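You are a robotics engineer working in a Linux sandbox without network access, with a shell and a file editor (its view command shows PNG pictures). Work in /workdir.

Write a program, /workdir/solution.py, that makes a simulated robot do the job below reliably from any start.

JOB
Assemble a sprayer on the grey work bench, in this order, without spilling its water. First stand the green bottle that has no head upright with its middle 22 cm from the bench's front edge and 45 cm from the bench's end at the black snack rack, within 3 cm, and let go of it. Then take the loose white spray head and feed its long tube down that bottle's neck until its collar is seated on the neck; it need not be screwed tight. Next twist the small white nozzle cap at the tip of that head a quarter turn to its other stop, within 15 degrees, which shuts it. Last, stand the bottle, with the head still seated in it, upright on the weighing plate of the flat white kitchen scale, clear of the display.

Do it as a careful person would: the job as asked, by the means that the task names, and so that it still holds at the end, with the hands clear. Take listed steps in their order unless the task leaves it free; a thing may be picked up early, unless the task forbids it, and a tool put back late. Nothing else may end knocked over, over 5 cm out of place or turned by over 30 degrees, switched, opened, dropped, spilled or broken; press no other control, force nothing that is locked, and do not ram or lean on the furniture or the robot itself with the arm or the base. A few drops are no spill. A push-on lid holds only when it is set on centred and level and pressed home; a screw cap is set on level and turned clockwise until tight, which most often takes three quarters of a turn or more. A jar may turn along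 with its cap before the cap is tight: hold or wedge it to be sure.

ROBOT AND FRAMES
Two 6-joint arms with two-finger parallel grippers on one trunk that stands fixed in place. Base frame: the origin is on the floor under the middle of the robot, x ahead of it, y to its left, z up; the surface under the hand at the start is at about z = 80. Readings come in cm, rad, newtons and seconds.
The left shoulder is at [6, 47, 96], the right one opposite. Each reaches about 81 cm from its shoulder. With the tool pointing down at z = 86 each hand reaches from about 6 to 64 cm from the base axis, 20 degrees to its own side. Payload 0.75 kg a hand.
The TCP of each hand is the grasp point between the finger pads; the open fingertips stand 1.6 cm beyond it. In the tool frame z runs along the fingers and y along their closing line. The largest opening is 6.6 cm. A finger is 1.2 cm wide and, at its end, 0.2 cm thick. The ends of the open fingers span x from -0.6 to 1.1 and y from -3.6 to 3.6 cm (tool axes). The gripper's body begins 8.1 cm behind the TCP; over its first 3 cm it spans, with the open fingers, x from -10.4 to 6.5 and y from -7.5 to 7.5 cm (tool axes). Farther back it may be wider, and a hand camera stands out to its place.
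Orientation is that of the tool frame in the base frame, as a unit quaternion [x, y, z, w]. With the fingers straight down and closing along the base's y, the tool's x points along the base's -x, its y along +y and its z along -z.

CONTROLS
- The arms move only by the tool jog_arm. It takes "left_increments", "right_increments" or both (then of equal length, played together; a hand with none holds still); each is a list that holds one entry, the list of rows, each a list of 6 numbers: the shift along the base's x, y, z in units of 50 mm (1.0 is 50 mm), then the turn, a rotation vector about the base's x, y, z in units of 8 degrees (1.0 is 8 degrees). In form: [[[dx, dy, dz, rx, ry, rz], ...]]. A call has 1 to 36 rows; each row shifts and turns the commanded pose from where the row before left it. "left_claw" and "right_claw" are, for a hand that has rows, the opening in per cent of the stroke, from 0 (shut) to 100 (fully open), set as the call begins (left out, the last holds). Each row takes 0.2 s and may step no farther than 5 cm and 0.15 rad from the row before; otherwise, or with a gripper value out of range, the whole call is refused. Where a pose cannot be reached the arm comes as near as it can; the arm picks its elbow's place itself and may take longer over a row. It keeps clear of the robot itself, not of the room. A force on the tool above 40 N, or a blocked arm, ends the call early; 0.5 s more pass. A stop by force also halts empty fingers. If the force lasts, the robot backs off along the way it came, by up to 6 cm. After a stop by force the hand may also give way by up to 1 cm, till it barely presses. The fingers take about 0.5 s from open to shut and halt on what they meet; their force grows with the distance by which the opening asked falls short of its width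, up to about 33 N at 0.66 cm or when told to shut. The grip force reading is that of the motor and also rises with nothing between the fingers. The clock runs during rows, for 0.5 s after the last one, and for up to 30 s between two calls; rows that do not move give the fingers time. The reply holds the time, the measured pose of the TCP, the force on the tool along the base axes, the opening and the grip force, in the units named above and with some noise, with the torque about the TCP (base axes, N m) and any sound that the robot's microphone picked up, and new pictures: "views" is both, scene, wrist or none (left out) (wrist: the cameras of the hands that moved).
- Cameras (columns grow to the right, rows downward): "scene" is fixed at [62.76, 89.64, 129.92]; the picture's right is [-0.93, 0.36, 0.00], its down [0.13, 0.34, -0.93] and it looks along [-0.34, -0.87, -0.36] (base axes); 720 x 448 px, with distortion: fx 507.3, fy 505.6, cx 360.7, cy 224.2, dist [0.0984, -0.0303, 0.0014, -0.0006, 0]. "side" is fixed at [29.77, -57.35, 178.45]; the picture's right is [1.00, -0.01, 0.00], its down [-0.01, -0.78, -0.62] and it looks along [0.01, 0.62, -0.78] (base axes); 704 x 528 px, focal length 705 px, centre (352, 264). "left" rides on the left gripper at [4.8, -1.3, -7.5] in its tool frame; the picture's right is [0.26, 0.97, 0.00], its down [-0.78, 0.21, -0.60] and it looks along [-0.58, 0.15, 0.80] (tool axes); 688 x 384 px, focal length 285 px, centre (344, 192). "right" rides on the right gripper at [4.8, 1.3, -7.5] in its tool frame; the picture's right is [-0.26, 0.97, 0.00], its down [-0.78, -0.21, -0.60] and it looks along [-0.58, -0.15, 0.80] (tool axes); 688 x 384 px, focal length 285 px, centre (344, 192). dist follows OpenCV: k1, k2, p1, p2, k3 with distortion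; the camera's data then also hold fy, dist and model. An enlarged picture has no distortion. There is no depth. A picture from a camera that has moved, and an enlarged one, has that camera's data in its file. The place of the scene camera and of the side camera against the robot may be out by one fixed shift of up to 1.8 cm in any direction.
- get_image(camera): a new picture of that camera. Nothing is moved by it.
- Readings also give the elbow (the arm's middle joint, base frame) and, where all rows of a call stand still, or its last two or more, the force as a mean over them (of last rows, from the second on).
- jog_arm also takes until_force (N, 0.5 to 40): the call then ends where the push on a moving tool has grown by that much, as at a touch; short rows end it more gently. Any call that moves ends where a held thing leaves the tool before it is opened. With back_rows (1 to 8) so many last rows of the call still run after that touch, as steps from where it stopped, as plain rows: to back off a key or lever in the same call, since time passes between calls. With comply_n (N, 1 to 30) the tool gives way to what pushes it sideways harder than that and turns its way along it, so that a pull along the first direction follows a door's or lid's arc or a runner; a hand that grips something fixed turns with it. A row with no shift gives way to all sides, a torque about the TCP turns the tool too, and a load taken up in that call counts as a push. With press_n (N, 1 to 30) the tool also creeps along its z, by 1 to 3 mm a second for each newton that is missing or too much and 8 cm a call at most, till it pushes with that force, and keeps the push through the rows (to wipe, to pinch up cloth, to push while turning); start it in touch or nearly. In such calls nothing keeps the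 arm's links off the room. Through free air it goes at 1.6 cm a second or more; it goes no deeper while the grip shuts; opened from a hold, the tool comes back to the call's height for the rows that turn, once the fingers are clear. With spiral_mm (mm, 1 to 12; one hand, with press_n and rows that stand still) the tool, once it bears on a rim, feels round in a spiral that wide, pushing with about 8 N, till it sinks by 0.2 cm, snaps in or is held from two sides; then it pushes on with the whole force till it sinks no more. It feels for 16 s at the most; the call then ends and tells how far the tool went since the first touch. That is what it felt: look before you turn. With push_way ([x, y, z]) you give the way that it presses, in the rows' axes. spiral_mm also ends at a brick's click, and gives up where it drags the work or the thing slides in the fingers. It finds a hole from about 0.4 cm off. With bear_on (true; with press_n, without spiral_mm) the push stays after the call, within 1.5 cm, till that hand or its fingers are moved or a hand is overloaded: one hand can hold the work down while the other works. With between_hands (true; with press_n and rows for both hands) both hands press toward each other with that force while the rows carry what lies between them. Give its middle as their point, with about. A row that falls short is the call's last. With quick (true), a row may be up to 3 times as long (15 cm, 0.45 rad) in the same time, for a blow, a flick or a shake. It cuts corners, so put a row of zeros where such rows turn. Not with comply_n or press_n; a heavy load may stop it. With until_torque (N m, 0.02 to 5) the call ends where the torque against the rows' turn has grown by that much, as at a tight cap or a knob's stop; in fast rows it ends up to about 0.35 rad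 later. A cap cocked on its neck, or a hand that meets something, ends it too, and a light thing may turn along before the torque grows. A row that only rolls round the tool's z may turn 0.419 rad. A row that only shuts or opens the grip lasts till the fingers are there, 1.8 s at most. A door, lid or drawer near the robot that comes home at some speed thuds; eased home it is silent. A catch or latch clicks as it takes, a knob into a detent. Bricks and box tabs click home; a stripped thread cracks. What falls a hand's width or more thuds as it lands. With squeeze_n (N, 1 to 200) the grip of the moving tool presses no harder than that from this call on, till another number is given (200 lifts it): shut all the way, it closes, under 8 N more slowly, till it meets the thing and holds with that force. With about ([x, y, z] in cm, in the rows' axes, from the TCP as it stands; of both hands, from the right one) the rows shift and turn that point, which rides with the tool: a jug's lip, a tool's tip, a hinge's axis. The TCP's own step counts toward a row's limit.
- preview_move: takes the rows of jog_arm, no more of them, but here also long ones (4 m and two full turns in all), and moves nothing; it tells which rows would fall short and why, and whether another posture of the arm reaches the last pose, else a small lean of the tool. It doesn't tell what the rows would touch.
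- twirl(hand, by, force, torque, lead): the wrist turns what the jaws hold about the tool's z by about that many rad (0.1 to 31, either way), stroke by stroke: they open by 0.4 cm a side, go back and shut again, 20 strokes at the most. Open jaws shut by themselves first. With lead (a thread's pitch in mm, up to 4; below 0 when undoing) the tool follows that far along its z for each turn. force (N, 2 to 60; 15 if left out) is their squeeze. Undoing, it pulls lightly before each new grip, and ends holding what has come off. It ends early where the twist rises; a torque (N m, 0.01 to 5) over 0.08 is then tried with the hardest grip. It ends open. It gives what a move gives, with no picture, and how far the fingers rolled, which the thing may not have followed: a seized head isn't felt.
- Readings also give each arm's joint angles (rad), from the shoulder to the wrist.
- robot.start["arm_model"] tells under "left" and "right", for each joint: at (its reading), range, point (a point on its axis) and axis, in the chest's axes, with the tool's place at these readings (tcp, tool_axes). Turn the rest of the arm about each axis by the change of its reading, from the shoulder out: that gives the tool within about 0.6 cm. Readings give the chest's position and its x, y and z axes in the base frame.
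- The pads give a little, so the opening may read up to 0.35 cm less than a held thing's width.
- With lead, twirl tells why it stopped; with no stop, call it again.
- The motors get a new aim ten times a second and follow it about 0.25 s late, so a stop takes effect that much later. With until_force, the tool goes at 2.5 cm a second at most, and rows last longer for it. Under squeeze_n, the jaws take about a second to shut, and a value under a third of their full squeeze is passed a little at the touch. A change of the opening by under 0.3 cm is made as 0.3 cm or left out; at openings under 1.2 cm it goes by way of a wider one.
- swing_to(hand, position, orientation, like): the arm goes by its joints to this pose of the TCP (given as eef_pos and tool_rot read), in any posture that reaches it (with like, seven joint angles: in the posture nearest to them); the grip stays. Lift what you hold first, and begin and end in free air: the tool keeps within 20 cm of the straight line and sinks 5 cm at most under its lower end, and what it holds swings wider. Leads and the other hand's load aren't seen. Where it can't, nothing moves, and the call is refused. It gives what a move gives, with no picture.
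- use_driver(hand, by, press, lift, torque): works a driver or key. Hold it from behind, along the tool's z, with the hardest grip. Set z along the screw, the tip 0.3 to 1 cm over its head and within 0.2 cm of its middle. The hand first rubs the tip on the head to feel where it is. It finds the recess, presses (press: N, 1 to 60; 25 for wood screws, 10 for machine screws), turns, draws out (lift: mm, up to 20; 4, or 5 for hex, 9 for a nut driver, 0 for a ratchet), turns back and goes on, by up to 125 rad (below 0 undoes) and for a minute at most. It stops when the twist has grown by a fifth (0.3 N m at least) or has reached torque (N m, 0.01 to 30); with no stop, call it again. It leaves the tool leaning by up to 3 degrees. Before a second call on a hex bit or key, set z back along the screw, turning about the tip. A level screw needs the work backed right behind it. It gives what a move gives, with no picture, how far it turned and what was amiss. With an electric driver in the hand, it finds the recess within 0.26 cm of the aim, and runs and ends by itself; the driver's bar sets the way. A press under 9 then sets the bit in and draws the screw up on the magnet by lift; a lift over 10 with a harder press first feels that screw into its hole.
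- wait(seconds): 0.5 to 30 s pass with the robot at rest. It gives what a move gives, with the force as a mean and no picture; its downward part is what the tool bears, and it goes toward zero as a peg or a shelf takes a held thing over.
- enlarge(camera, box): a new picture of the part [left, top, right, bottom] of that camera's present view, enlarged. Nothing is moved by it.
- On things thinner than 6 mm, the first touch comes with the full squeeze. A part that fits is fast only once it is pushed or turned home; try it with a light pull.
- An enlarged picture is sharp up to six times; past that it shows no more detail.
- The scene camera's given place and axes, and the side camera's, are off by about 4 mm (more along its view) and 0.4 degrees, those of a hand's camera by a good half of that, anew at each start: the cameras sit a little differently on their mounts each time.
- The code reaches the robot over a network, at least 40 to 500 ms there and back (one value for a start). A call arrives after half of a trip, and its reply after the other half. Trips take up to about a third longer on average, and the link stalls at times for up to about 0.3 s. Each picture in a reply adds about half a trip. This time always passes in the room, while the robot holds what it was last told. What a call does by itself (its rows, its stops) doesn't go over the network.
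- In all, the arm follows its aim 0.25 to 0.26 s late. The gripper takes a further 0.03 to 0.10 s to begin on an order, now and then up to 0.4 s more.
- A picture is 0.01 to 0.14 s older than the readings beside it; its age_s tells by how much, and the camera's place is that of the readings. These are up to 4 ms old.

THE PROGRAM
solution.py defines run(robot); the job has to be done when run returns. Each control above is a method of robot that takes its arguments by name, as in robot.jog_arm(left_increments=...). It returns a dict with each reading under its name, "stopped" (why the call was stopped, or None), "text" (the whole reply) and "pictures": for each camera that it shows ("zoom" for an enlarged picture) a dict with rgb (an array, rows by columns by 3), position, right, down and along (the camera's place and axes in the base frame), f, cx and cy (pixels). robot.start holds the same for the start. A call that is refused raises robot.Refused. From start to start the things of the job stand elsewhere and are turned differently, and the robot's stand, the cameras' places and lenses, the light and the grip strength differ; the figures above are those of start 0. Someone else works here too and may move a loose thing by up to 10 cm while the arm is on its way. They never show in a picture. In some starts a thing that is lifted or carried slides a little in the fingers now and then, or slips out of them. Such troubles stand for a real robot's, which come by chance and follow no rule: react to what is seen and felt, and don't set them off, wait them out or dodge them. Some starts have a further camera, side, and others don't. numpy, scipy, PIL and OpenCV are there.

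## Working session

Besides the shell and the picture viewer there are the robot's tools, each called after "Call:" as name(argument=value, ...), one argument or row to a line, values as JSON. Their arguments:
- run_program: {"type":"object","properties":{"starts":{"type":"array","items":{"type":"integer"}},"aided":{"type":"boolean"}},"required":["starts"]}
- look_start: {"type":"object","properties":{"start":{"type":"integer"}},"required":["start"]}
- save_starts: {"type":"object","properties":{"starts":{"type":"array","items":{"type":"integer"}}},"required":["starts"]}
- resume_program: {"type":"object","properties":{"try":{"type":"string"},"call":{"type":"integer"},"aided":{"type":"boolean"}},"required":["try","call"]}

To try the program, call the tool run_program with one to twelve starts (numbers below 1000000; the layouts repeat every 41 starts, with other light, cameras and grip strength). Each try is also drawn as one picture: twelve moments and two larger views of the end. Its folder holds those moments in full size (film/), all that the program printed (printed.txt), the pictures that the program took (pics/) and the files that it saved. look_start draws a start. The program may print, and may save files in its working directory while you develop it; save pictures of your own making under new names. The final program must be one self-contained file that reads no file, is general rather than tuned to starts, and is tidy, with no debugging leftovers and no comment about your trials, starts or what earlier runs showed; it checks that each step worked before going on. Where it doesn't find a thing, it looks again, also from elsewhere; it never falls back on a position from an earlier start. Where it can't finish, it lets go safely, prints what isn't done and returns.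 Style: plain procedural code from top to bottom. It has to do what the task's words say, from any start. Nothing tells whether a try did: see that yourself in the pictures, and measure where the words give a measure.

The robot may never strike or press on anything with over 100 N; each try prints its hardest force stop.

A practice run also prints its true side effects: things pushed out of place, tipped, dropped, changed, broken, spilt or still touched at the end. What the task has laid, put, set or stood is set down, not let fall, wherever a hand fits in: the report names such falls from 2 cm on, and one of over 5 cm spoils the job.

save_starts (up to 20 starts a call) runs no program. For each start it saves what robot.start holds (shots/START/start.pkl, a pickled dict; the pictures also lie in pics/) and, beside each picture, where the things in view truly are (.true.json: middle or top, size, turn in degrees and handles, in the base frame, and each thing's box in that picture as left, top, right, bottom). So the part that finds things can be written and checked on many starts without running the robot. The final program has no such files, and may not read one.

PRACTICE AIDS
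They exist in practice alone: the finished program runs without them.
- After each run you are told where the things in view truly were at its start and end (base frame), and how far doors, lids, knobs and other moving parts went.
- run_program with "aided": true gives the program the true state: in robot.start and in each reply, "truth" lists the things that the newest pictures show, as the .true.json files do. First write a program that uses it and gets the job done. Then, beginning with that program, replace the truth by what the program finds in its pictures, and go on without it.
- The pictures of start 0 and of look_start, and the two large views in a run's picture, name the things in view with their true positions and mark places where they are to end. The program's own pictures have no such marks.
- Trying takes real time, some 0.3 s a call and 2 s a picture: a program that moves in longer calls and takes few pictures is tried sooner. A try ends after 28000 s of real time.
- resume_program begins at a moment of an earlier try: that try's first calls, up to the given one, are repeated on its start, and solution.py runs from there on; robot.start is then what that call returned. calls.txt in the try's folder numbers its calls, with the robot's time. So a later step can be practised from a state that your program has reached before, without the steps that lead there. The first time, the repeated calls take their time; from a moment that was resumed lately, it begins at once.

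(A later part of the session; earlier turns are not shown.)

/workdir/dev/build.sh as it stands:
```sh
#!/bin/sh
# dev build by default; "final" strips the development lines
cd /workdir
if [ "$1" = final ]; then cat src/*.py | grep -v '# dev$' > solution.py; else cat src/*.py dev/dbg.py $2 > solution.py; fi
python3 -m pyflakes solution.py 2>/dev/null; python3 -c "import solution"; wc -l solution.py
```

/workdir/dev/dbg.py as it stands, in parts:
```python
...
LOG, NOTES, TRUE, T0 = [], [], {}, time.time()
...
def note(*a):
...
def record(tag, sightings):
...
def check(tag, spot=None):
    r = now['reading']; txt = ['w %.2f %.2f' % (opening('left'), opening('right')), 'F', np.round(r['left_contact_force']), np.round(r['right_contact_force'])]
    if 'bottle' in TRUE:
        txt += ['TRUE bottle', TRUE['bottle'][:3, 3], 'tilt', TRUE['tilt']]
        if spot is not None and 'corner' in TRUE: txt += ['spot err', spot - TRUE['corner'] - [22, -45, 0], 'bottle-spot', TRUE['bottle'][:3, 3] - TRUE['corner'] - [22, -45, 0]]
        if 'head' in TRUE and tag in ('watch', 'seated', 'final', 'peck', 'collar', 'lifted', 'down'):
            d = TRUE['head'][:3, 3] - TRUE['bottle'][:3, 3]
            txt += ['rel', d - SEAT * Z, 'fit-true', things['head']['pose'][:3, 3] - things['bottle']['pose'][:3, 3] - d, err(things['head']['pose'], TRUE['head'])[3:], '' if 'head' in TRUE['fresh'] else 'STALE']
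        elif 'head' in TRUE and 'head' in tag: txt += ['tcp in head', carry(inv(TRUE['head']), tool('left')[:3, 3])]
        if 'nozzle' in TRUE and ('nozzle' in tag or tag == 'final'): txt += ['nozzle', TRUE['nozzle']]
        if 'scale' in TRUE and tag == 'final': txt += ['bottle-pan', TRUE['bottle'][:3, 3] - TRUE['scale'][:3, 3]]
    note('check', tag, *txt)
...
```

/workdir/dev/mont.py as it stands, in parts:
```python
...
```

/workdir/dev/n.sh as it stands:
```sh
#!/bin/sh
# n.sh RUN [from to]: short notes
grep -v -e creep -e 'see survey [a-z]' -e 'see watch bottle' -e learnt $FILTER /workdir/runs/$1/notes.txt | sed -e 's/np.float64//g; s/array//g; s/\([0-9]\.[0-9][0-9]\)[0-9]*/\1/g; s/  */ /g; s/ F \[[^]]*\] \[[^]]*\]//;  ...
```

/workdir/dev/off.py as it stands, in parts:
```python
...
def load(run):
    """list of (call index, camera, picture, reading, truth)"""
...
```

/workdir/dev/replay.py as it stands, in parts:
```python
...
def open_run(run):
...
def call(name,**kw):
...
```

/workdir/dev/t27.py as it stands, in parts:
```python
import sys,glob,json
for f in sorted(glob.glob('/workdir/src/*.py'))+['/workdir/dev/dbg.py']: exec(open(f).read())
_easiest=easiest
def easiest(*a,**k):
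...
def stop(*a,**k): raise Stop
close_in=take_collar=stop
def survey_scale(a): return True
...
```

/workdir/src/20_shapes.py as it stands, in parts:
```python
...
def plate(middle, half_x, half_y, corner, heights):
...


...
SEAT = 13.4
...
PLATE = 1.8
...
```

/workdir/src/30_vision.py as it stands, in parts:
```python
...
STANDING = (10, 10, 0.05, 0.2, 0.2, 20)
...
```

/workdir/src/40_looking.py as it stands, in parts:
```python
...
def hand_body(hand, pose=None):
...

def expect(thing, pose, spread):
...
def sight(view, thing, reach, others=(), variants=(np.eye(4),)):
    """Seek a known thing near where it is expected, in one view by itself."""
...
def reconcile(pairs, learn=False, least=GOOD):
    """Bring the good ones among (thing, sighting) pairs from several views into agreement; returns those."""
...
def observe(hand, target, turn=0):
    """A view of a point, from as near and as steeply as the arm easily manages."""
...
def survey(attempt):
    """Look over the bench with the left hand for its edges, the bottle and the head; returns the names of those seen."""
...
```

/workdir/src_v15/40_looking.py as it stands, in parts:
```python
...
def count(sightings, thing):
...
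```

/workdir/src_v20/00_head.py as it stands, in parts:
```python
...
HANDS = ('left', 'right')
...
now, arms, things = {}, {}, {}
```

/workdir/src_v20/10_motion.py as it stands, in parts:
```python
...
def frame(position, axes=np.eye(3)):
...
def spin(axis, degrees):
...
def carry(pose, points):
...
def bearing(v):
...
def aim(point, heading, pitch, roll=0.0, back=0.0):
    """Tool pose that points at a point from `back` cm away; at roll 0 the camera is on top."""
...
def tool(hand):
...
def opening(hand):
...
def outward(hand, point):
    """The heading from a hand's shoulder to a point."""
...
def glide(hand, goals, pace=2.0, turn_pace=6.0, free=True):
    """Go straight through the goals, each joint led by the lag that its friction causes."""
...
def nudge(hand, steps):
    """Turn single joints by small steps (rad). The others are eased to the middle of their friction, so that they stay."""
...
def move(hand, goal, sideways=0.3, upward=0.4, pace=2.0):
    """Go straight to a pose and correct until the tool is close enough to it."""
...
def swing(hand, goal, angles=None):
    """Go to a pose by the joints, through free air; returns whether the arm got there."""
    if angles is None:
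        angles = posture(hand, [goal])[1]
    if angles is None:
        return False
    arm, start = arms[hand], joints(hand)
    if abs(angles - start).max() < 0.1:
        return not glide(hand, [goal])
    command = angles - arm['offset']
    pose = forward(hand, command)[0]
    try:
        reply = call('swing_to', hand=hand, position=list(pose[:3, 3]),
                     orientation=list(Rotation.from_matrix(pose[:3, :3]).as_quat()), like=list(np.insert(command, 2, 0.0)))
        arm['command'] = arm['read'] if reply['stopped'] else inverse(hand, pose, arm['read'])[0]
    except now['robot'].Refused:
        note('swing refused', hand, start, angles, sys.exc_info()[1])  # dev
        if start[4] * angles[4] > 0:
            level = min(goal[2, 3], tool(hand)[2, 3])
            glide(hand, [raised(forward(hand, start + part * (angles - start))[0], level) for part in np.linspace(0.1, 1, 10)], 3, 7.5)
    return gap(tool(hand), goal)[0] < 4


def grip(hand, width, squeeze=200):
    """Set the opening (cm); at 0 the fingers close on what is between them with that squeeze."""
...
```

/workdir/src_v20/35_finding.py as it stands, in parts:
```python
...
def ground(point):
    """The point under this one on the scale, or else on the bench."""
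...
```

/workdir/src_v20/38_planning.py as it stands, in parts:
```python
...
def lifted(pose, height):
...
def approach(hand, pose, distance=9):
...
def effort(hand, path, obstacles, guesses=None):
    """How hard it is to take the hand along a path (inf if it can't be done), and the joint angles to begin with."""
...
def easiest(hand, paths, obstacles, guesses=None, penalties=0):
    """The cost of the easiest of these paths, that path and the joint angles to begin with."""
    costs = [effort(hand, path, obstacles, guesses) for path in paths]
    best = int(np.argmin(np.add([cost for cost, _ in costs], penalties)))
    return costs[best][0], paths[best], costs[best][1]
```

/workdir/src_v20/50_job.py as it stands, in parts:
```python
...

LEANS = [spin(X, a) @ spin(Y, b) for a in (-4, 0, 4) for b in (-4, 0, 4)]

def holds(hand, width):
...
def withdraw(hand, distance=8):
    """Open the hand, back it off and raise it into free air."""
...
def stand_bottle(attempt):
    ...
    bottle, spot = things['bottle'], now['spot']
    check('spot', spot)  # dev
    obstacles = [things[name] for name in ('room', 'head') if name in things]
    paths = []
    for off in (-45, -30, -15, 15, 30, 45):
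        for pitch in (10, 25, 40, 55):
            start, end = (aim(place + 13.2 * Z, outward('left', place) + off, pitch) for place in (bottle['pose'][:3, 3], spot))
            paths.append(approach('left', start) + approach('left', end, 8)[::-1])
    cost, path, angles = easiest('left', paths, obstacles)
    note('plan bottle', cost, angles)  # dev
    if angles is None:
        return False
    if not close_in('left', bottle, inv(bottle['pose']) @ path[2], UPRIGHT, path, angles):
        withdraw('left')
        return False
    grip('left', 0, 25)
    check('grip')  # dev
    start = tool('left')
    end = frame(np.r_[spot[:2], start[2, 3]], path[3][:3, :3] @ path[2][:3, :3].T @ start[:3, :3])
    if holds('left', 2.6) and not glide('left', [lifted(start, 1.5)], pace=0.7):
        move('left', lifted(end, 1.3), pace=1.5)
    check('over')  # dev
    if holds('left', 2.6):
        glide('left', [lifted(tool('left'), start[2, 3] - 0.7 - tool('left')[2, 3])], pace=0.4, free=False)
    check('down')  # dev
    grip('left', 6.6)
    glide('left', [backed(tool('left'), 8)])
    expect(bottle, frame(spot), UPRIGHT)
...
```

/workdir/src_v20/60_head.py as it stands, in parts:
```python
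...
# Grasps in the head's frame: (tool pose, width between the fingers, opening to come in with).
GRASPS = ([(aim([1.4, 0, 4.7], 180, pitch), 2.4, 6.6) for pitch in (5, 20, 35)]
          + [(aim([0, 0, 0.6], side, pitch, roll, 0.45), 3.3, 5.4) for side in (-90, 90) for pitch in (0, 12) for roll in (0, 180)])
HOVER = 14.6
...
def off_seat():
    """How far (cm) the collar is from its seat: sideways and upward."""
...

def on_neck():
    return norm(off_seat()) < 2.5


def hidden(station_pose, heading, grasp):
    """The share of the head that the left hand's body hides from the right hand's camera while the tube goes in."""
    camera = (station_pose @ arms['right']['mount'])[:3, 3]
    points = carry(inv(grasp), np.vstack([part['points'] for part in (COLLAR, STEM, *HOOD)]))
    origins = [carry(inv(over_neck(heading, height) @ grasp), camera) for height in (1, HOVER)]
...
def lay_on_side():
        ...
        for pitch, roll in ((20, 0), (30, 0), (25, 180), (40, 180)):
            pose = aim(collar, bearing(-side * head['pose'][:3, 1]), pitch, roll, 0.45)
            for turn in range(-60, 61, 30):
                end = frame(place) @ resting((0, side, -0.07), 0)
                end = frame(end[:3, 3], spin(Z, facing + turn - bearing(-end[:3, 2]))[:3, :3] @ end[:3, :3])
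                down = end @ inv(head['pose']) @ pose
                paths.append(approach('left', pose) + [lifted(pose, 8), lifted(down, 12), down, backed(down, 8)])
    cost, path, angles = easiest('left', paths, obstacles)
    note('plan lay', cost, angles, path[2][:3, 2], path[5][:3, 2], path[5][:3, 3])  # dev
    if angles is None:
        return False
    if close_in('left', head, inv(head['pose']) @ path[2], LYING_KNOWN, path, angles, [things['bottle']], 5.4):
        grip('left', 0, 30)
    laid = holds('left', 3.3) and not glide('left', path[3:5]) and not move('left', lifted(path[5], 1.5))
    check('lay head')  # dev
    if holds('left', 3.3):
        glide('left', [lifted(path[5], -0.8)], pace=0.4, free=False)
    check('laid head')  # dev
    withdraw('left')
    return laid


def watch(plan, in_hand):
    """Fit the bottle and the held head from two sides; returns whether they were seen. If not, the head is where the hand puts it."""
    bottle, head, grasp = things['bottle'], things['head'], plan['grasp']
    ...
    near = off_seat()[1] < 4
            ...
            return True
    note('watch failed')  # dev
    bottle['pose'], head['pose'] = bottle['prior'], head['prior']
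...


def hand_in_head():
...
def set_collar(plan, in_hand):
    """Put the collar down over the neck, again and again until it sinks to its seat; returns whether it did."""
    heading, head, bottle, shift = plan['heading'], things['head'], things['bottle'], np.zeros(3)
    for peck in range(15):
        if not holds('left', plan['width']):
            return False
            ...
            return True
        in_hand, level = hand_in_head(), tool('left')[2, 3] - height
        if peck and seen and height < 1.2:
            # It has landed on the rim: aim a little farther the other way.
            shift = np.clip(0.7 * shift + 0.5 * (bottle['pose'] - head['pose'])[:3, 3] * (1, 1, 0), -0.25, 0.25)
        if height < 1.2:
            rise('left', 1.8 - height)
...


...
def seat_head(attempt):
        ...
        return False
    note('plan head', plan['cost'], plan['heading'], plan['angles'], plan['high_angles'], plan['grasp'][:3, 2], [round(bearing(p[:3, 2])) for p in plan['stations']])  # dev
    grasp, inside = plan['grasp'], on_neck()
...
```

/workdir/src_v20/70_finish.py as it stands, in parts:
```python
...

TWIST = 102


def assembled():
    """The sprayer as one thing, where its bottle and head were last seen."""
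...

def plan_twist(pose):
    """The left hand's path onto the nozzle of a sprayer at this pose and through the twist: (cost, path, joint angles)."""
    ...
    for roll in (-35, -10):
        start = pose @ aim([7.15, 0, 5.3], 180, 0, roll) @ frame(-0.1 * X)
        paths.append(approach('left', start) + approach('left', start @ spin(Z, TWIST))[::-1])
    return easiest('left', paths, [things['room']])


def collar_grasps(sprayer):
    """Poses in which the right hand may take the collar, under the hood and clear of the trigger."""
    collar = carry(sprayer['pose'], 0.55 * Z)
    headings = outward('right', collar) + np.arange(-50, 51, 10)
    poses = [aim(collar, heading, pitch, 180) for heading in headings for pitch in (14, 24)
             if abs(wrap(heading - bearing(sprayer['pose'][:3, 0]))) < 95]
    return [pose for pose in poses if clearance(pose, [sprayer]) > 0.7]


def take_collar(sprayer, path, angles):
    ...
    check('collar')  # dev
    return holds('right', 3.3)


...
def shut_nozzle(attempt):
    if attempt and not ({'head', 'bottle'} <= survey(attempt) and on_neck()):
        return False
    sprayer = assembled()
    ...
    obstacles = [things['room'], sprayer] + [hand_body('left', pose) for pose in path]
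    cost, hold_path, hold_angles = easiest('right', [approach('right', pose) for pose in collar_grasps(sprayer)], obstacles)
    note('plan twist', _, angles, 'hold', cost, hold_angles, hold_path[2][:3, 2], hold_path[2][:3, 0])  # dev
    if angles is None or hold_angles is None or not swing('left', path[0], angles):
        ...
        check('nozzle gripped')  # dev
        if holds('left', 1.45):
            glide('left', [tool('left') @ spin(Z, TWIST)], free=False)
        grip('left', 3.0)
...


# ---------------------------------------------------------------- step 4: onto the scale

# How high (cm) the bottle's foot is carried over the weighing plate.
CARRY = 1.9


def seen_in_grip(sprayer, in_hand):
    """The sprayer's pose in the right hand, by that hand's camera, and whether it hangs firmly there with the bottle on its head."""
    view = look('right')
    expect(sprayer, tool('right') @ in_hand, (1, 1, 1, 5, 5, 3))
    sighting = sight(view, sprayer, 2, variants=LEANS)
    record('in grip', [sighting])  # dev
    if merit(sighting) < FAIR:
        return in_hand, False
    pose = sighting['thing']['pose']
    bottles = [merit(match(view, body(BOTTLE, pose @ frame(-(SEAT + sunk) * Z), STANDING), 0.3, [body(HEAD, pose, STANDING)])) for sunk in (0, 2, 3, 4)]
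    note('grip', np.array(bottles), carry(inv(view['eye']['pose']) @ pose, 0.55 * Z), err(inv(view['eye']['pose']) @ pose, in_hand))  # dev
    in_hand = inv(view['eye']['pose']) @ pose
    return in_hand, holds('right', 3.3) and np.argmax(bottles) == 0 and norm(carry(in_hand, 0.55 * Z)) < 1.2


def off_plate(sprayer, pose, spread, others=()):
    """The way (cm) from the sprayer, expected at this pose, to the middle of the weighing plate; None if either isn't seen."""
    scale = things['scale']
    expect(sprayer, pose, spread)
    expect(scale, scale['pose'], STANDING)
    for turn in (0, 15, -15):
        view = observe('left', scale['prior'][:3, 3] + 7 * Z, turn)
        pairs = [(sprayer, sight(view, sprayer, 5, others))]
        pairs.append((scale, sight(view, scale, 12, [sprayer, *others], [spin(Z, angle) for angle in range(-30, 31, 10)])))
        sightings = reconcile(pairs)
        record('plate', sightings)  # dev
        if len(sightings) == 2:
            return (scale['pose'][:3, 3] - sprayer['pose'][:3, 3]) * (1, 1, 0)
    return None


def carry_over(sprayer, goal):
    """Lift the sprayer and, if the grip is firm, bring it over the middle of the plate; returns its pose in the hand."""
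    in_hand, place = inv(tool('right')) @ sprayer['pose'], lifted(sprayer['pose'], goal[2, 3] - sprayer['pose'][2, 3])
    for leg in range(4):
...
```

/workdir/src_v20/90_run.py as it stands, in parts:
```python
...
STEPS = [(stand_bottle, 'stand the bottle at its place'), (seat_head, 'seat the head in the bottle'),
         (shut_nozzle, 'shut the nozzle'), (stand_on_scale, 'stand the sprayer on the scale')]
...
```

```bash
cd /workdir && python3 - <<'E'
def sub(f,a,b):
    s=open(f).read(); assert s.count(a)==1,(f,a,s.count(a)); open(f,'w').write(s.replace(a,b))
f='src/60_head.py'
sub(f,'''    heading, head, bottle, shift = plan['heading'], things['head'], things['bottle'], np.zeros(3)
    for peck in range(15):
''','''    heading, head, bottle = plan['heading'], things['head'], things['bottle']
    # The fit leaves some doubt where the seat is. Each try aims at the likeliest shift and makes those near it less likely.
    shifts = np.array([[x, y, 0] for x in np.linspace(-0.3, 0.3, 13) for y in np.linspace(-0.3, 0.3, 13)])
    odds = np.exp(-(norm(shifts, axis=1) / 0.15) ** 2)
    for _ in range(18):
''')
sub(f,'''        in_hand, level = hand_in_head(), tool('left')[2, 3] - height
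        if peck and seen and height < 1.2:
            # It has landed on the rim: aim a little farther the other way.
            shift = np.clip(0.7 * shift + 0.5 * (bottle['pose'] - head['pose'])[:3, 3] * (1, 1, 0), -0.25, 0.25)
''','''        in_hand, level, shift = hand_in_head(), tool('left')[2, 3] - height, shifts[odds.argmax()]
        odds *= 1 - 0.55 * np.exp(-(norm(shifts - shift, axis=1) / 0.13) ** 2)
''')
sub(f,'''def on_neck():
    return norm(off_seat()) < 2.5
''','''def on_neck():
    return norm(off_seat()) < 2.5


def sits_level():
    """Whether the head is on the neck and not tipped over its rim."""
    return on_neck() and things['head']['pose'][2, 2] > np.cos(np.radians(12))
''')
f='src/70_finish.py'
s=open(f).read()
s=s[:s.index('# ---------------------------------------------------------------- step 4')]+'''# ---------------------------------------------------------------- step 4: onto the scale

# How high (cm) over its foot the bottle is held, how much narrower it gets there for each cm, and how high it is carried over the plate.
SHOULDER, TAPER, CARRY = 10.7, 0.8, 1.7


def off_plate(sprayer, pose, spread, others=()):
    """The way (cm) from the sprayer, expected at this pose, to the middle of the weighing plate; None if either isn't seen."""
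    scale = things['scale']
    expect(sprayer, pose, spread)
    expect(scale, scale['pose'], STANDING)
    for turn in (0, 15, -15):
        view = observe('left', scale['prior'][:3, 3] + 7 * Z, turn)
        pairs = [(sprayer, sight(view, sprayer, 5, others))]
        pairs.append((scale, sight(view, scale, 12, [sprayer, *others], [spin(Z, angle) for angle in range(-30, 31, 10)])))
        sightings = reconcile(pairs)
        record('plate', sightings)  # dev
        if len(sightings) == 2:
            return (scale['pose'][:3, 3] - sprayer['pose'][:3, 3]) * (1, 1, 0)
    return None


def carry_over(sprayer, goal):
    """Lift the sprayer, bring it over the middle of the plate while the grip is firm and set it down; returns where it stands."""
    in_hand, width = inv(tool('right')) @ sprayer['pose'], opening('right')
    place = lifted(sprayer['pose'], goal[2, 3] - sprayer['pose'][2, 3])
    for leg in range(4):
        move('right', lifted(goal if leg else place, CARRY) @ inv(in_hand), 0.6, 0.35, 1.2 if leg else 0.6)
        check('lifted')  # dev
        if opening('right') < width - 0.5:
            break
        if leg:
            way = off_plate(sprayer, tool('right') @ in_hand, (3, 3, 0.5, 3, 3, 8), [hand_body('right')])
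            note('way', way)  # dev
            if way is None or norm(way) < 1.5:
                break
            goal = frame(way) @ goal
    pose = lifted(tool('right') @ in_hand, (opening('right') - width) / TAPER)
    place = frame(ground(pose[:3, 3]) + SEAT * Z) @ spin(Z, bearing(pose[:3, 0]))
    glide('right', [lifted(tool('right'), min(0, place[2, 3] - 0.8 - pose[2, 3]))], pace=0.4, free=False)
    check('down')  # dev
    nudge('right', np.zeros(6))
    check('eased')  # dev
    return place


def stand_on_scale(attempt):
    if not survey_scale(attempt) or not (sits_level() or seat_head(attempt + 1) and survey_scale(attempt)):
        return False
    sprayer = assembled()
    foot, plate_top = things['bottle']['pose'][:3, 3], things['scale']['pose'][:3, 3] + PLATE * Z
    paths, penalties = [], []
    for start in grasps_from_behind(sprayer, SHOULDER):
        for turn in (-50, -25, 0):
            end = frame(plate_top) @ spin(Z, turn) @ frame(-foot) @ start
            paths.append(approach('right', start) + [lifted(start, PLATE + CARRY)] + approach('right', end, 8)[::-1])
            penalties.append(1 - start[:3, 2] @ sprayer['pose'][:3, 0] - turn / 200)
    cost, path, angles = easiest('right', paths, [things['room']], penalties=penalties)
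    note('plan carry', cost, angles, path[2][:3, 2], path[2][:3, 0], path[4][:3, 2])  # dev
    if angles is None:
        return False
    goal, place = path[4] @ inv(path[2]) @ sprayer['pose'], None
    if close_in('right', sprayer, inv(sprayer['pose']) @ path[2], STANDING, path, angles):
        grip('right', 0, 30)
    check('shoulder')  # dev
    if holds('right', 5.4):
        place = carry_over(sprayer, goal)
    grip('right', 6.6)
    check('opened')  # dev
    withdraw('right')
    way = None if place is None else off_plate(sprayer, place, STANDING)
    note('way', way)  # dev
    check('final')  # dev
    return way is not None and norm(way) < 2.8
'''
open(f,'w').write(s)
sub(f,'''def collar_grasps(sprayer):
    """Poses in which the right hand may take the collar, under the hood and clear of the trigger."""
    collar = carry(sprayer['pose'], 0.55 * Z)
    headings = outward('right', collar) + np.arange(-50, 51, 10)
    poses = [aim(collar, heading, pitch, 180) for heading in headings for pitch in (14, 24)
''','''def grasps_from_behind(sprayer, height):
    """Poses in which the right hand may take the sprayer at this height over its foot, under the hood and clear of the trigger."""
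    point = carry(sprayer['pose'], (height - SEAT) * Z)
    headings = outward('right', point) + np.arange(-50, 51, 10)
    poses = [aim(point, heading, pitch, 180) for heading in headings for pitch in (14, 24)
''')
sub(f,'''TWIST = 102
''','''# How far (degrees) the hand turns the nozzle, and the line between the middles of the fingers' ends that it turns about.
TWIST, PADS = 102, frame(0.35 * X)
''')
sub(f,'''        start = pose @ aim([7.15, 0, 5.3], 180, 0, roll) @ frame(-0.1 * X)
        paths.append(approach('left', start) + approach('left', start @ spin(Z, TWIST))[::-1])
''','''        start = pose @ aim([7.15, 0, 5.3], 180, 0, roll) @ inv(PADS)
        paths.append(approach('left', start) + approach('left', twisted(start, TWIST))[::-1])
''')
sub(f,'''def plan_twist(pose):''','''def twisted(pose, degrees):
    return pose @ PADS @ spin(Z, degrees) @ inv(PADS)


def plan_twist(pose):''')
sub(f,"[tool('left') @ spin(Z, TWIST)]","[twisted(tool('left'), TWIST * part / 3) for part in (1, 2, 3)]")
sub(f,"for pose in collar_grasps(sprayer)]","for pose in grasps_from_behind(sprayer, SEAT + 0.65)]")
sub(f,"return holds('right', 3.3)","return holds('right', 3.15)")
sub(f,'''    if attempt and not ({'head', 'bottle'} <= survey(attempt) and on_neck()):
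''','''    if attempt and not ({'head', 'bottle'} <= survey(attempt) and (sits_level() or seat_head(0))):
''')
sub('dev/dbg.py',"'collar', 'lifted', 'down'","'collar', 'lifted', 'down', 'shoulder', 'eased', 'opened'")
sub('dev/dbg.py',"txt += ['TRUE bottle',","txt += ['z %.2f' % tool('right')[2, 3]] * (tag in ('lifted', 'down', 'shoulder', 'eased', 'opened')) + ['TRUE bottle',")
E
sed -i 's/close_in=take_collar=stop/close_in=stop/' dev/t27.py; dev/build.sh && (python3 dev/t27.py 0 2 3 4 5 6 7 8 9 10 11 12 | cut -c1-200 & python3 dev/t27.py 13 14 15 16 17 18 19 20 21 22 23 24 | cut -c1-200; wait)
```

```text
1444 solution.py
0 [30.   38.98 82.51] [ 0.97 -0.    0.26] ins 0.9 110 carry 0.3 73 [-0.97 -0.24] 73
2 [29.54 23.05 86.96] [-0.03  0.   -1.  ] lay 0.2 [ 0.75  0.14 -0.64] -0.8 -> [35.27 25.04 81.79] [ 0.27  0.96 -0.07] ins 1.8 73 carry 0.3 78 [-0.91 -0.41] 78
3 [31.25 32.49 82.51] [ 0.97 -0.01  0.26] ins 0.9 106 carry 0.3 91 [-0.91 -0.41] 91
4 [27.95 32.6  82.52] [0.97 0.   0.26] ins 0.8 103 carry 0.3 104 [-0.91 -0.41] 104
5 [24.65 37.79 82.51] [0.97 0.   0.26] ins 0.9 107 carry 0.3 87 [-0.91 -0.41] 87
6 [51.15 33.5  82.52] [0.97 0.   0.26] ins 0.9 106 carry 0.3 81 [-0.91 -0.41] 81
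7 [40.95 37.7  82.52] [0.97 0.   0.26] ins 0.9 107 carry 0.3 87 [-0.91 -0.41] 87
8 [55.91 31.64 82.62] [ 0.97 -0.    0.23] ins 0.8 106 carry 0.3 91 [-0.91 -0.41] 66
9 [29.2  32.28 82.51] [0.97 0.   0.26] ins 0.9 103 carry 0.3 104 [-0.91 -0.41] 104
10 [33.25 33.69 82.51] [ 0.97 -0.    0.26] ins 0.9 107 carry 0.3 87 [-0.91 -0.41] 87
11 [28.15 36.39 82.51] [ 0.97 -0.    0.26] ins 0.9 110 carry 0.3 73 [-0.97 -0.24] 73
12 [47.45 32.29 82.51] [ 0.97 -0.    0.26] ins 0.8 103 carry 0.3 94 [-0.91 -0.41] 94
13 [39.85 37.63 82.5 ] [ 0.97 -0.    0.26] ins 0.9 107 carry 0.3 87 [-0.91 -0.41] 87
14 [43.23 34.2  87.07] [-0.15  0.   -0.99] lay 0.1 [ 0.68  0.36 -0.64] -0.8 -> [39.59 35.65 81.79] [-0.19  0.98 -0.07] ins 1.6 67 carry 0.3 77 [-0.91 -0.41] 77
15 [37.9  38.49 82.51] [0.97 0.   0.26] ins 0.8 107 carry 0.3 87 [-0.91 -0.41] 87
16 [49.42 35.46 86.68] [ 0.09  0.   -1.  ] lay 0.2 [ 0.75  0.14 -0.64] -0.8 -> [42.72 36.2  81.79] [-0.26  0.96 -0.07] ins 1.7 67 carry 0.3 77 [-0.91 -0.41] 77
17 [27.9  37.69 82.51] [ 0.97 -0.    0.26] ins 0.9 107 carry 0.3 87 [-0.91 -0.41] 87
18 [51.1  32.69 82.51] [ 0.97 -0.    0.26] ins 0.9 106 carry 0.3 81 [-0.91 -0.41] 81
19 [30.   36.89 82.51] [0.97 0.   0.26] ins 0.9 107 carry 0.3 87 [-0.91 -0.41] 87
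20 [42.55 32.39 82.51] [ 0.97 -0.01  0.26] ins 0.9 103 carry 0.3 104 [-0.91 -0.41] 104
21 [45.6  38.03 82.5 ] [0.97 0.   0.26] ins 0.9 107 carry 0.3 87 [-0.91 -0.41] 87
22 [40.53 38.94 81.72] [-0.01  1.   -0.07] ins 4.5 83 carry 2.1 30 [-0.97 -0.24] 30
23 [39.66 28.82 86.68] [ 0.09 -0.   -1.  ] lay 0.5 [ 0.75 -0.16 -0.64] -0.8 -> [37.82 30.38 81.79] [-0.03  1.   -0.07] ins 1.5 73 carry 0.3 84 [-0.91 -0.41] 84
24 [28.4  28.2  82.52] [0.97 0.   0.26] ins 0.8 100 carry 0.3 102 [-0.91 -0.41] 102
```

```bash
cd /workdir && cat > dev/state2.py <<'E'
"""state2.py RUN STEP: writes dev/state.txt, which sets the arms up as at that run's start and runs from step STEP on."""
import sys,base64,zlib
run,step=sys.argv[1],int(sys.argv[2])
exec(open('/workdir/dev/replay.py').read())
open_run(run)
open('/workdir/dev/state.txt','w').write('STATE = %r\nFIRST = %d\n' % (base64.b64encode(zlib.compress(pickle.dumps(dict(arms=arms,true=TRUE)))),step) + '''
def _run(robot):
    import base64, zlib
    st = pickle.loads(zlib.decompress(base64.b64decode(STATE)))
    arms.update(st['arms']); now.update(robot=robot, reading=robot.start); TRUE.update(st['true'])
    call('wait', seconds=0.5)
    for hand in HANDS: arms[hand]['command'] = arms[hand]['read']
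    survey(0)
    for step, text in STEPS[FIRST:]:
        if not any(step(attempt) for attempt in range(3)):
            print('Not done', text); return
''')
E
python3 dev/state2.py 020_start106 2 && dev/build.sh dev dev/state.txt && sed -n 83,87p runs/020_start106/calls.txt
```

```text
Traceback (most recent call last):
  File "/workdir/dev/state2.py", line 5, in <module>
    open_run(run)
    ~~~~~~~~^^^^^
  File "<string>", line 9, in open_run
FileNotFoundError: [Errno 2] No such file or directory: '/workdir/runs/<function run at 0x7f6fde2d0d60>/log.pkl'
```

```bash
cd /workdir && sed -i 's/^run,step=/RUN,step=/; s/^open_run(run)/open_run(RUN)/' dev/state2.py && python3 dev/state2.py 020_start106 2 && dev/build.sh dev dev/state.txt && sed -n 83,87p runs/020_start106/calls.txt
```

```text
1457 solution.py
83 159.4 s jog_arm
84 160.9 s jog_arm
85 162.1 s jog_arm
86 164.4 s swing_to
87 166.4 s swing_to
```

Call:
resume_program(
  try="020_start106",
  call=85,
  aided=true,
)

```text
start 106: the program ran to its end; ended at 336 s after 73 calls; force stops 0; side effects: none; picture: runs/021_start106/film.png
truly, at the start (base frame, cm): green spray bottle middle [50.8, 5.1, 87.1], turned 100.0 degrees; strip for the arms' bases top [35.0, -29.0, 80.0], turned -90.0 degrees; hooded spray head middle [29.0, 31.6, 82.5], turned -92.0 degrees; green bottle's nozzle middle [28.7, 25.3, 89.6], turned to 90.0 degrees (shut 0.0, open 90.0); kitchen scale pan top [39.7, -22.0, 81.8], turned -90.0 degrees; trigger middle [28.8, 28.4, 87.8], turned to -0.0 degrees (shut 0.0, open 20.0); kitchen scale middle [37.9, -22.0, 80.9], turned -90.0 degrees; kitchen scale tare button middle [29.3, -27.5, 81.9], slid to -0.0 (shut 0.0, open 0.2)
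truly, at the end (base frame, cm): green spray bottle middle [40.6, -22.4, 88.9], turned 94.0 degrees; strip for the arms' bases top [35.0, -29.0, 80.0], turned -90.0 degrees; hooded spray head middle [40.5, -21.7, 92.5], turned -83.0 degrees; green bottle's nozzle middle [39.8, -16.5, 100.5], turned to 0.0 degrees (shut 0.0, open 90.0); kitchen scale pan top [39.7, -22.0, 81.8], turned -90.0 degrees; trigger middle [40.0, -17.5, 97.0], turned to -0.0 degrees (shut 0.0, open 20.0); kitchen scale middle [37.9, -22.0, 80.9], turned -90.0 degrees; kitchen scale tare button middle [29.3, -27.5, 81.9], slid to -0.0 (shut 0.0, open 0.2); cleaning cloth middle [59.3, -49.3, 80.3], its own corners [[53.6, -40.8, 80.4], [51.6, -55.4, 80.4], [64.7, -57.6, 80.3], [66.6, -42.9, 80.5]], 100% lying open
truly, parts that move: green bottle's nozzle turns from 0 (shut) to 90 (open) degrees: 90 at the start, -0 to 90 on the way, 0 at the end; trigger turns from 0 (shut) to 20 (open) degrees: -0 at the start, -0 to -0 on the way, -0 at the end; kitchen scale tare button slides from 0 (shut) to 2 (open) mm: -0 at the start, -0 to -0 on the way, -0 at the end; trigger turns from 0 (shut) to 20 (open) degrees: -0 at the start, -0 to -0 on the way, -0 at the end; trigger turns from 0 (shut) to 20 (open) degrees: -0 at the start, -0 to -0 on the way, -0 at the end; pink bottle's nozzle turns from 0 (shut) to 90 (open) degrees: 90 at the start, 0 to 90 on the way, 0 at the end; trigger turns from 0 (shut) to 20 (open) degrees: -0 at the start, -0 to -0 on the way, -0 at the end; clear bottle's nozzle turns from 0 (shut) to 90 (open) degrees: 90 at the start, 90 to 90 on the way, 90 at the end
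```

```bash
cd /workdir && W=200 dev/n.sh 021_start106
```

```text
[8 t=172] see survey: bottle 0.47/41 bottle 0.49/131 bottle 0.51/113 head 0.46/209 head 0.48/77 head 0.59/144 edge 0.33/37 edge 0.65/95 edge 0.72/128 edge 0.52/63
[8 t=172] plan twist 0.35 [0.31 0.06 1.94 1.76 1.18 1.27] hold 1.09 [ 0.62 0.02 1.82 1.53 0.6 -1.69] [ 0.31 0.92 -0.24] [-0.08 -0.23 -0.97]
[12 t=204] see close in 4: sprayer 0.59/229 [ 0.4 -0.6 -0. 0. -0. 0.9] eye [-0. -0.4 -1.1 -1.2 2.9 -1.5]
[15 t=208] see close in 0: sprayer 0.61/219 [ 0.6 -0.6 -0. 0. -0. 0.8] eye [ 0.1 -0.1 0.2 -0.3 0.5 -0.5]
[20 t=216] check collar w 6.57 3.19 TRUE bottle [43.3 1.1 80. ] tilt 0 rel [-0.13 -0.05 0. ] fit-true [-0.03 0.17 0.27] [ 0.6 1.2 -0.5] 
[23 t=219] see close in 4: sprayer 0.65/275 [ 0.7 0. -0. -0.1 0.5 1.2] eye [-0.3 0. -0.4 1. 1.3 0.2]
[26 t=224] see close in 0: sprayer 0.64/218 [ 0.6 0. -0. -0.1 0.5 1.1] eye [-0. 0. -0. 0.1 0.3 0. ]
[28 t=229] check nozzle gripped w 1.48 3.19 TRUE bottle [43.3 1. 80. ] tilt 0 nozzle 89.90
[32 t=237] rib 1.10 11.87 488.31 0.39
[32 t=237] check nozzle left w 2.96 3.19 TRUE bottle [43.2 1.1 80. ] tilt 1 nozzle 0.00
[44 t=256] see survey: scale 0.56/184 scale 0.72/206
[46 t=263] see survey: scale 0.73/202 bottle 0.38/74 bottle 0.45/111 bottle 0.54/130 head 0.55/165 head 0.55/80 head 0.59/136
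[46 t=263] plan carry 0.24 [ 0.49 0.29 1.34 1.13 1.11 -1.43] [-0.01 0.91 -0.41] [ 0.01 -0.41 -0.91] [-0.01 0.91 -0.41]
[49 t=293] see close in 4: sprayer 0.57/180 [ 0.9 -0.2 0. 0. -0. 0.7] eye [-0. -0. 0. -0.1 0.4 -0.1]
[51 t=295] see close in 0: sprayer 0.63/183 [ 0.9 -0.2 0. 0. -0. 0.9] eye [-0. 0. 0.1 0. 0.2 -0. ]
[60 t=308] check shoulder w 6.54 5.40 z 90.59 TRUE bottle [43.2 1. 80. ] tilt 0 rel [ 0.02 -0.05 0. ] fit-true [-0.2 -0.06 0.29] [-0.2 0.1 0.8] 
[62 t=312] check lifted w 6.54 5.40 z 93.92 TRUE bottle [43.3 0.8 83.4] tilt 1 rel [-0.07 0.01 -0.04] fit-true [-0.11 -0.12 0.33] [0.3 0.7 0.3] 
[64 t=318] check lifted w 6.54 5.40 z 94.18 TRUE bottle [ 40.4 -22.4 83.6] tilt 1 rel [-0.02 0.02 0.06] fit-true [-0.17 -0.13 0.23] [0.2 1.3 0.3] 
[66 t=320] see plate: sprayer 0.61/207 scale 0.70/174
[66 t=320] way [-0.54 0.15 -0. ]
[67 t=328] check down w 6.54 5.40 z 92.41 TRUE bottle [ 40.5 -22.4 81.8] tilt 1 rel [-0.02 0. 0.06] fit-true [-0.16 -0.12 0.23] [0.3 0.7 0.8] 
[68 t=330] check eased w 6.54 5.40 z 92.37 TRUE bottle [ 40.5 -22.4 81.8] tilt 0 rel [0.08 0. 0.06] fit-true [-0.26 -0.12 0.23] [0.3 0.7 0.8] 
[69 t=331] check opened w 6.54 6.57 z 92.37 TRUE bottle [ 40.6 -22.4 81.8] tilt 0 rel [ 0.02 -0.05 -0. ] fit-true [-0.2 -0.06 0.29] [-0.2 0.1 0.8] 
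[73 t=336] see plate: sprayer 0.61/215 scale 0.69/177
[73 t=336] way [-0.85 0.54 -0. ]
[73 t=336] check final w 6.54 6.57 TRUE bottle [ 40.6 -22.4 81.8] tilt 0 rel [ 0.02 -0.05 -0. ] fit-true [-0.2 -0.06 0.29] [-0.2 0.1 0.8] nozzle 0.00 bottle-pan [ 0.9 -0.4 1.8]
```

```bash
cd /workdir && python3 - <<'E'
import pickle,collections
for run in ('020_start106','021_start106','020_start103','020_start109'):
    L=pickle.load(open(f'runs/{run}/log.pkl','rb'))
    S=collections.OrderedDict()
    for i,(n,k,r) in enumerate(L):
        for x in r.get('truth',[]):
            if 'nozzle' in x['name'] and 'green' not in x['name']:
                S.setdefault((x['name'],tuple(round(v) for v in x['pivot']),round(x['now'])),[]).append(i)
    print(run)
    for k,v in S.items(): print('  ',k,len(v),v[:3],v[-1])
E
```

```text
020_start106
   ("pink bottle's nozzle", (90, 11, 105), 90) 7 [11, 12, 13] 17
   ("clear bottle's nozzle", (90, -5, 105), 90) 6 [11, 12, 13] 17
   ("pink bottle's nozzle", (90, -19, 105), 0) 26 [40, 41, 42] 83
021_start106
020_start103
   ("pink bottle's nozzle", (90, 21, 105), 90) 9 [8, 9, 10] 33
   ("clear bottle's nozzle", (90, 5, 105), 90) 12 [8, 9, 10] 128
   ("pink bottle's nozzle", (90, -9, 105), 0) 28 [8, 39, 40] 128
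020_start109
   ("pink bottle's nozzle", (90, 21, 105), 90) 12 [8, 9, 10] 28
   ("clear bottle's nozzle", (90, 5, 105), 90) 14 [8, 9, 10] 136
   ("pink bottle's nozzle", (90, -9, 105), 0) 10 [127, 128, 129] 136
```

```bash
cd /workdir && python3 - <<'E'
def sub(f,a,b,n=1):
    s=open(f).read(); assert s.count(a)==n,(f,a,s.count(a)); open(f,'w').write(s.replace(a,b))
sub('src/38_planning.py','''    costs = [effort(hand, path, obstacles, guesses) for path in paths]
''','''    if not paths:
        return np.inf, [], None
    costs = [effort(hand, path, obstacles, guesses) for path in paths]
''')
sub('src/50_job.py',"cost, path, angles = easiest('left', paths, obstacles)\n    note('plan bottle', cost,","_, path, angles = easiest('left', paths, obstacles)\n    note('plan bottle', _,")
sub('src/50_job.py',"holds('left', 2.6)","holds('left', NECK_WIDTH)",2)
sub('src/50_job.py','''LEANS = [''','''# What the opening reads (cm) when the fingers hold each part.
NECK_WIDTH, SHOULDER_WIDTH, COLLAR_WIDTH, HOOD_WIDTH, NOZZLE_WIDTH = 2.5, 5.4, 3.15, 2.4, 1.45
LEANS = [''')
f='src/60_head.py'
sub(f,"180, pitch), 2.4, 6.6)","180, pitch), HOOD_WIDTH, 6.6)")
sub(f,"0.45), 3.3, 5.4)","0.45), COLLAR_WIDTH, 5.4)")
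sub(f,"holds('left', 3.3)","holds('left', COLLAR_WIDTH)",2)
sub(f,"cost, path, angles = easiest('left', paths, obstacles)\n    note('plan lay', cost,","_, path, angles = easiest('left', paths, obstacles)\n    note('plan lay', _,")
f='src/70_finish.py'
sub(f,"holds('right', 3.15)","holds('right', COLLAR_WIDTH)")
sub(f,"holds('left', 1.45)","holds('left', NOZZLE_WIDTH)")
sub(f,"holds('right', 5.4)","holds('right', SHOULDER_WIDTH)")
sub(f,"    cost, hold_path, hold_angles = easiest","    _, hold_path, hold_angles = easiest")
sub(f,"note('plan twist', _, angles, 'hold', cost, hold_angles, hold_path[2][:3, 2], hold_path[2][:3, 0])","note('plan twist', angles, 'hold', _, hold_angles)")
sub(f,"    cost, path, angles = easiest('right', paths, [things['room']], penalties=penalties)\n    note('plan carry', cost, angles, path[2][:3, 2], path[2][:3, 0], path[4][:3, 2])","    _, path, angles = easiest('right', paths, [things['room']], penalties=penalties)\n    note('plan carry', _, angles)")
sub(f,"""    check('down')  # dev
    nudge('right', np.zeros(6))
""","""    check('down')  # dev
    # Take the press off the joints, so that the hand doesn't sink when it opens.
    nudge('right', np.zeros(6))
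""")
E
dev/build.sh
cat > dev/sum.py <<'E'
"""sum.py RUN_PREFIX: one line a try, from its notes."""
import sys,glob,re,os
for d in sorted(glob.glob(f'/workdir/runs/{sys.argv[1]}_*')):
    if not os.path.exists(d+'/notes.txt'): print(d,'no notes'); continue
    t=open(d+'/notes.txt').read(); c=lambda s:t.count(s)
    g=lambda p:' '.join(re.sub(r'\s+',' ',x) for x in re.findall(p,t))
    print(os.path.basename(d),'tries b/h/n/s',c('plan bottle'),c('plan head'),c('plan twist'),c('plan carry'),'lay',c('plan lay'),'surv',c('see survey:'),'feed',c('] feed'),'peck',c('check peck'),'wfail',c('watch failed'),'stop',c('] stopped'),'ref',c('swing refused'),
      '| neck',g(r'check grip w (\S+)'),'noz',g(r'nozzle gripped w (\S+)'),'sh',g(r'check (?:shoulder|eased) w \S+ (\S+)'),'rib',g(r'\] rib (\S+ \S+)'),'| spot',g(r'check placed.*bottle-spot (\[[^]]*\])'),'pan',g(r'bottle-pan (\[[^]]*\])'),open(d+'/printed.txt').read().strip()[:60],'TRACEBACK'*c('Traceback'))
E
```

```text
1449 solution.py
```

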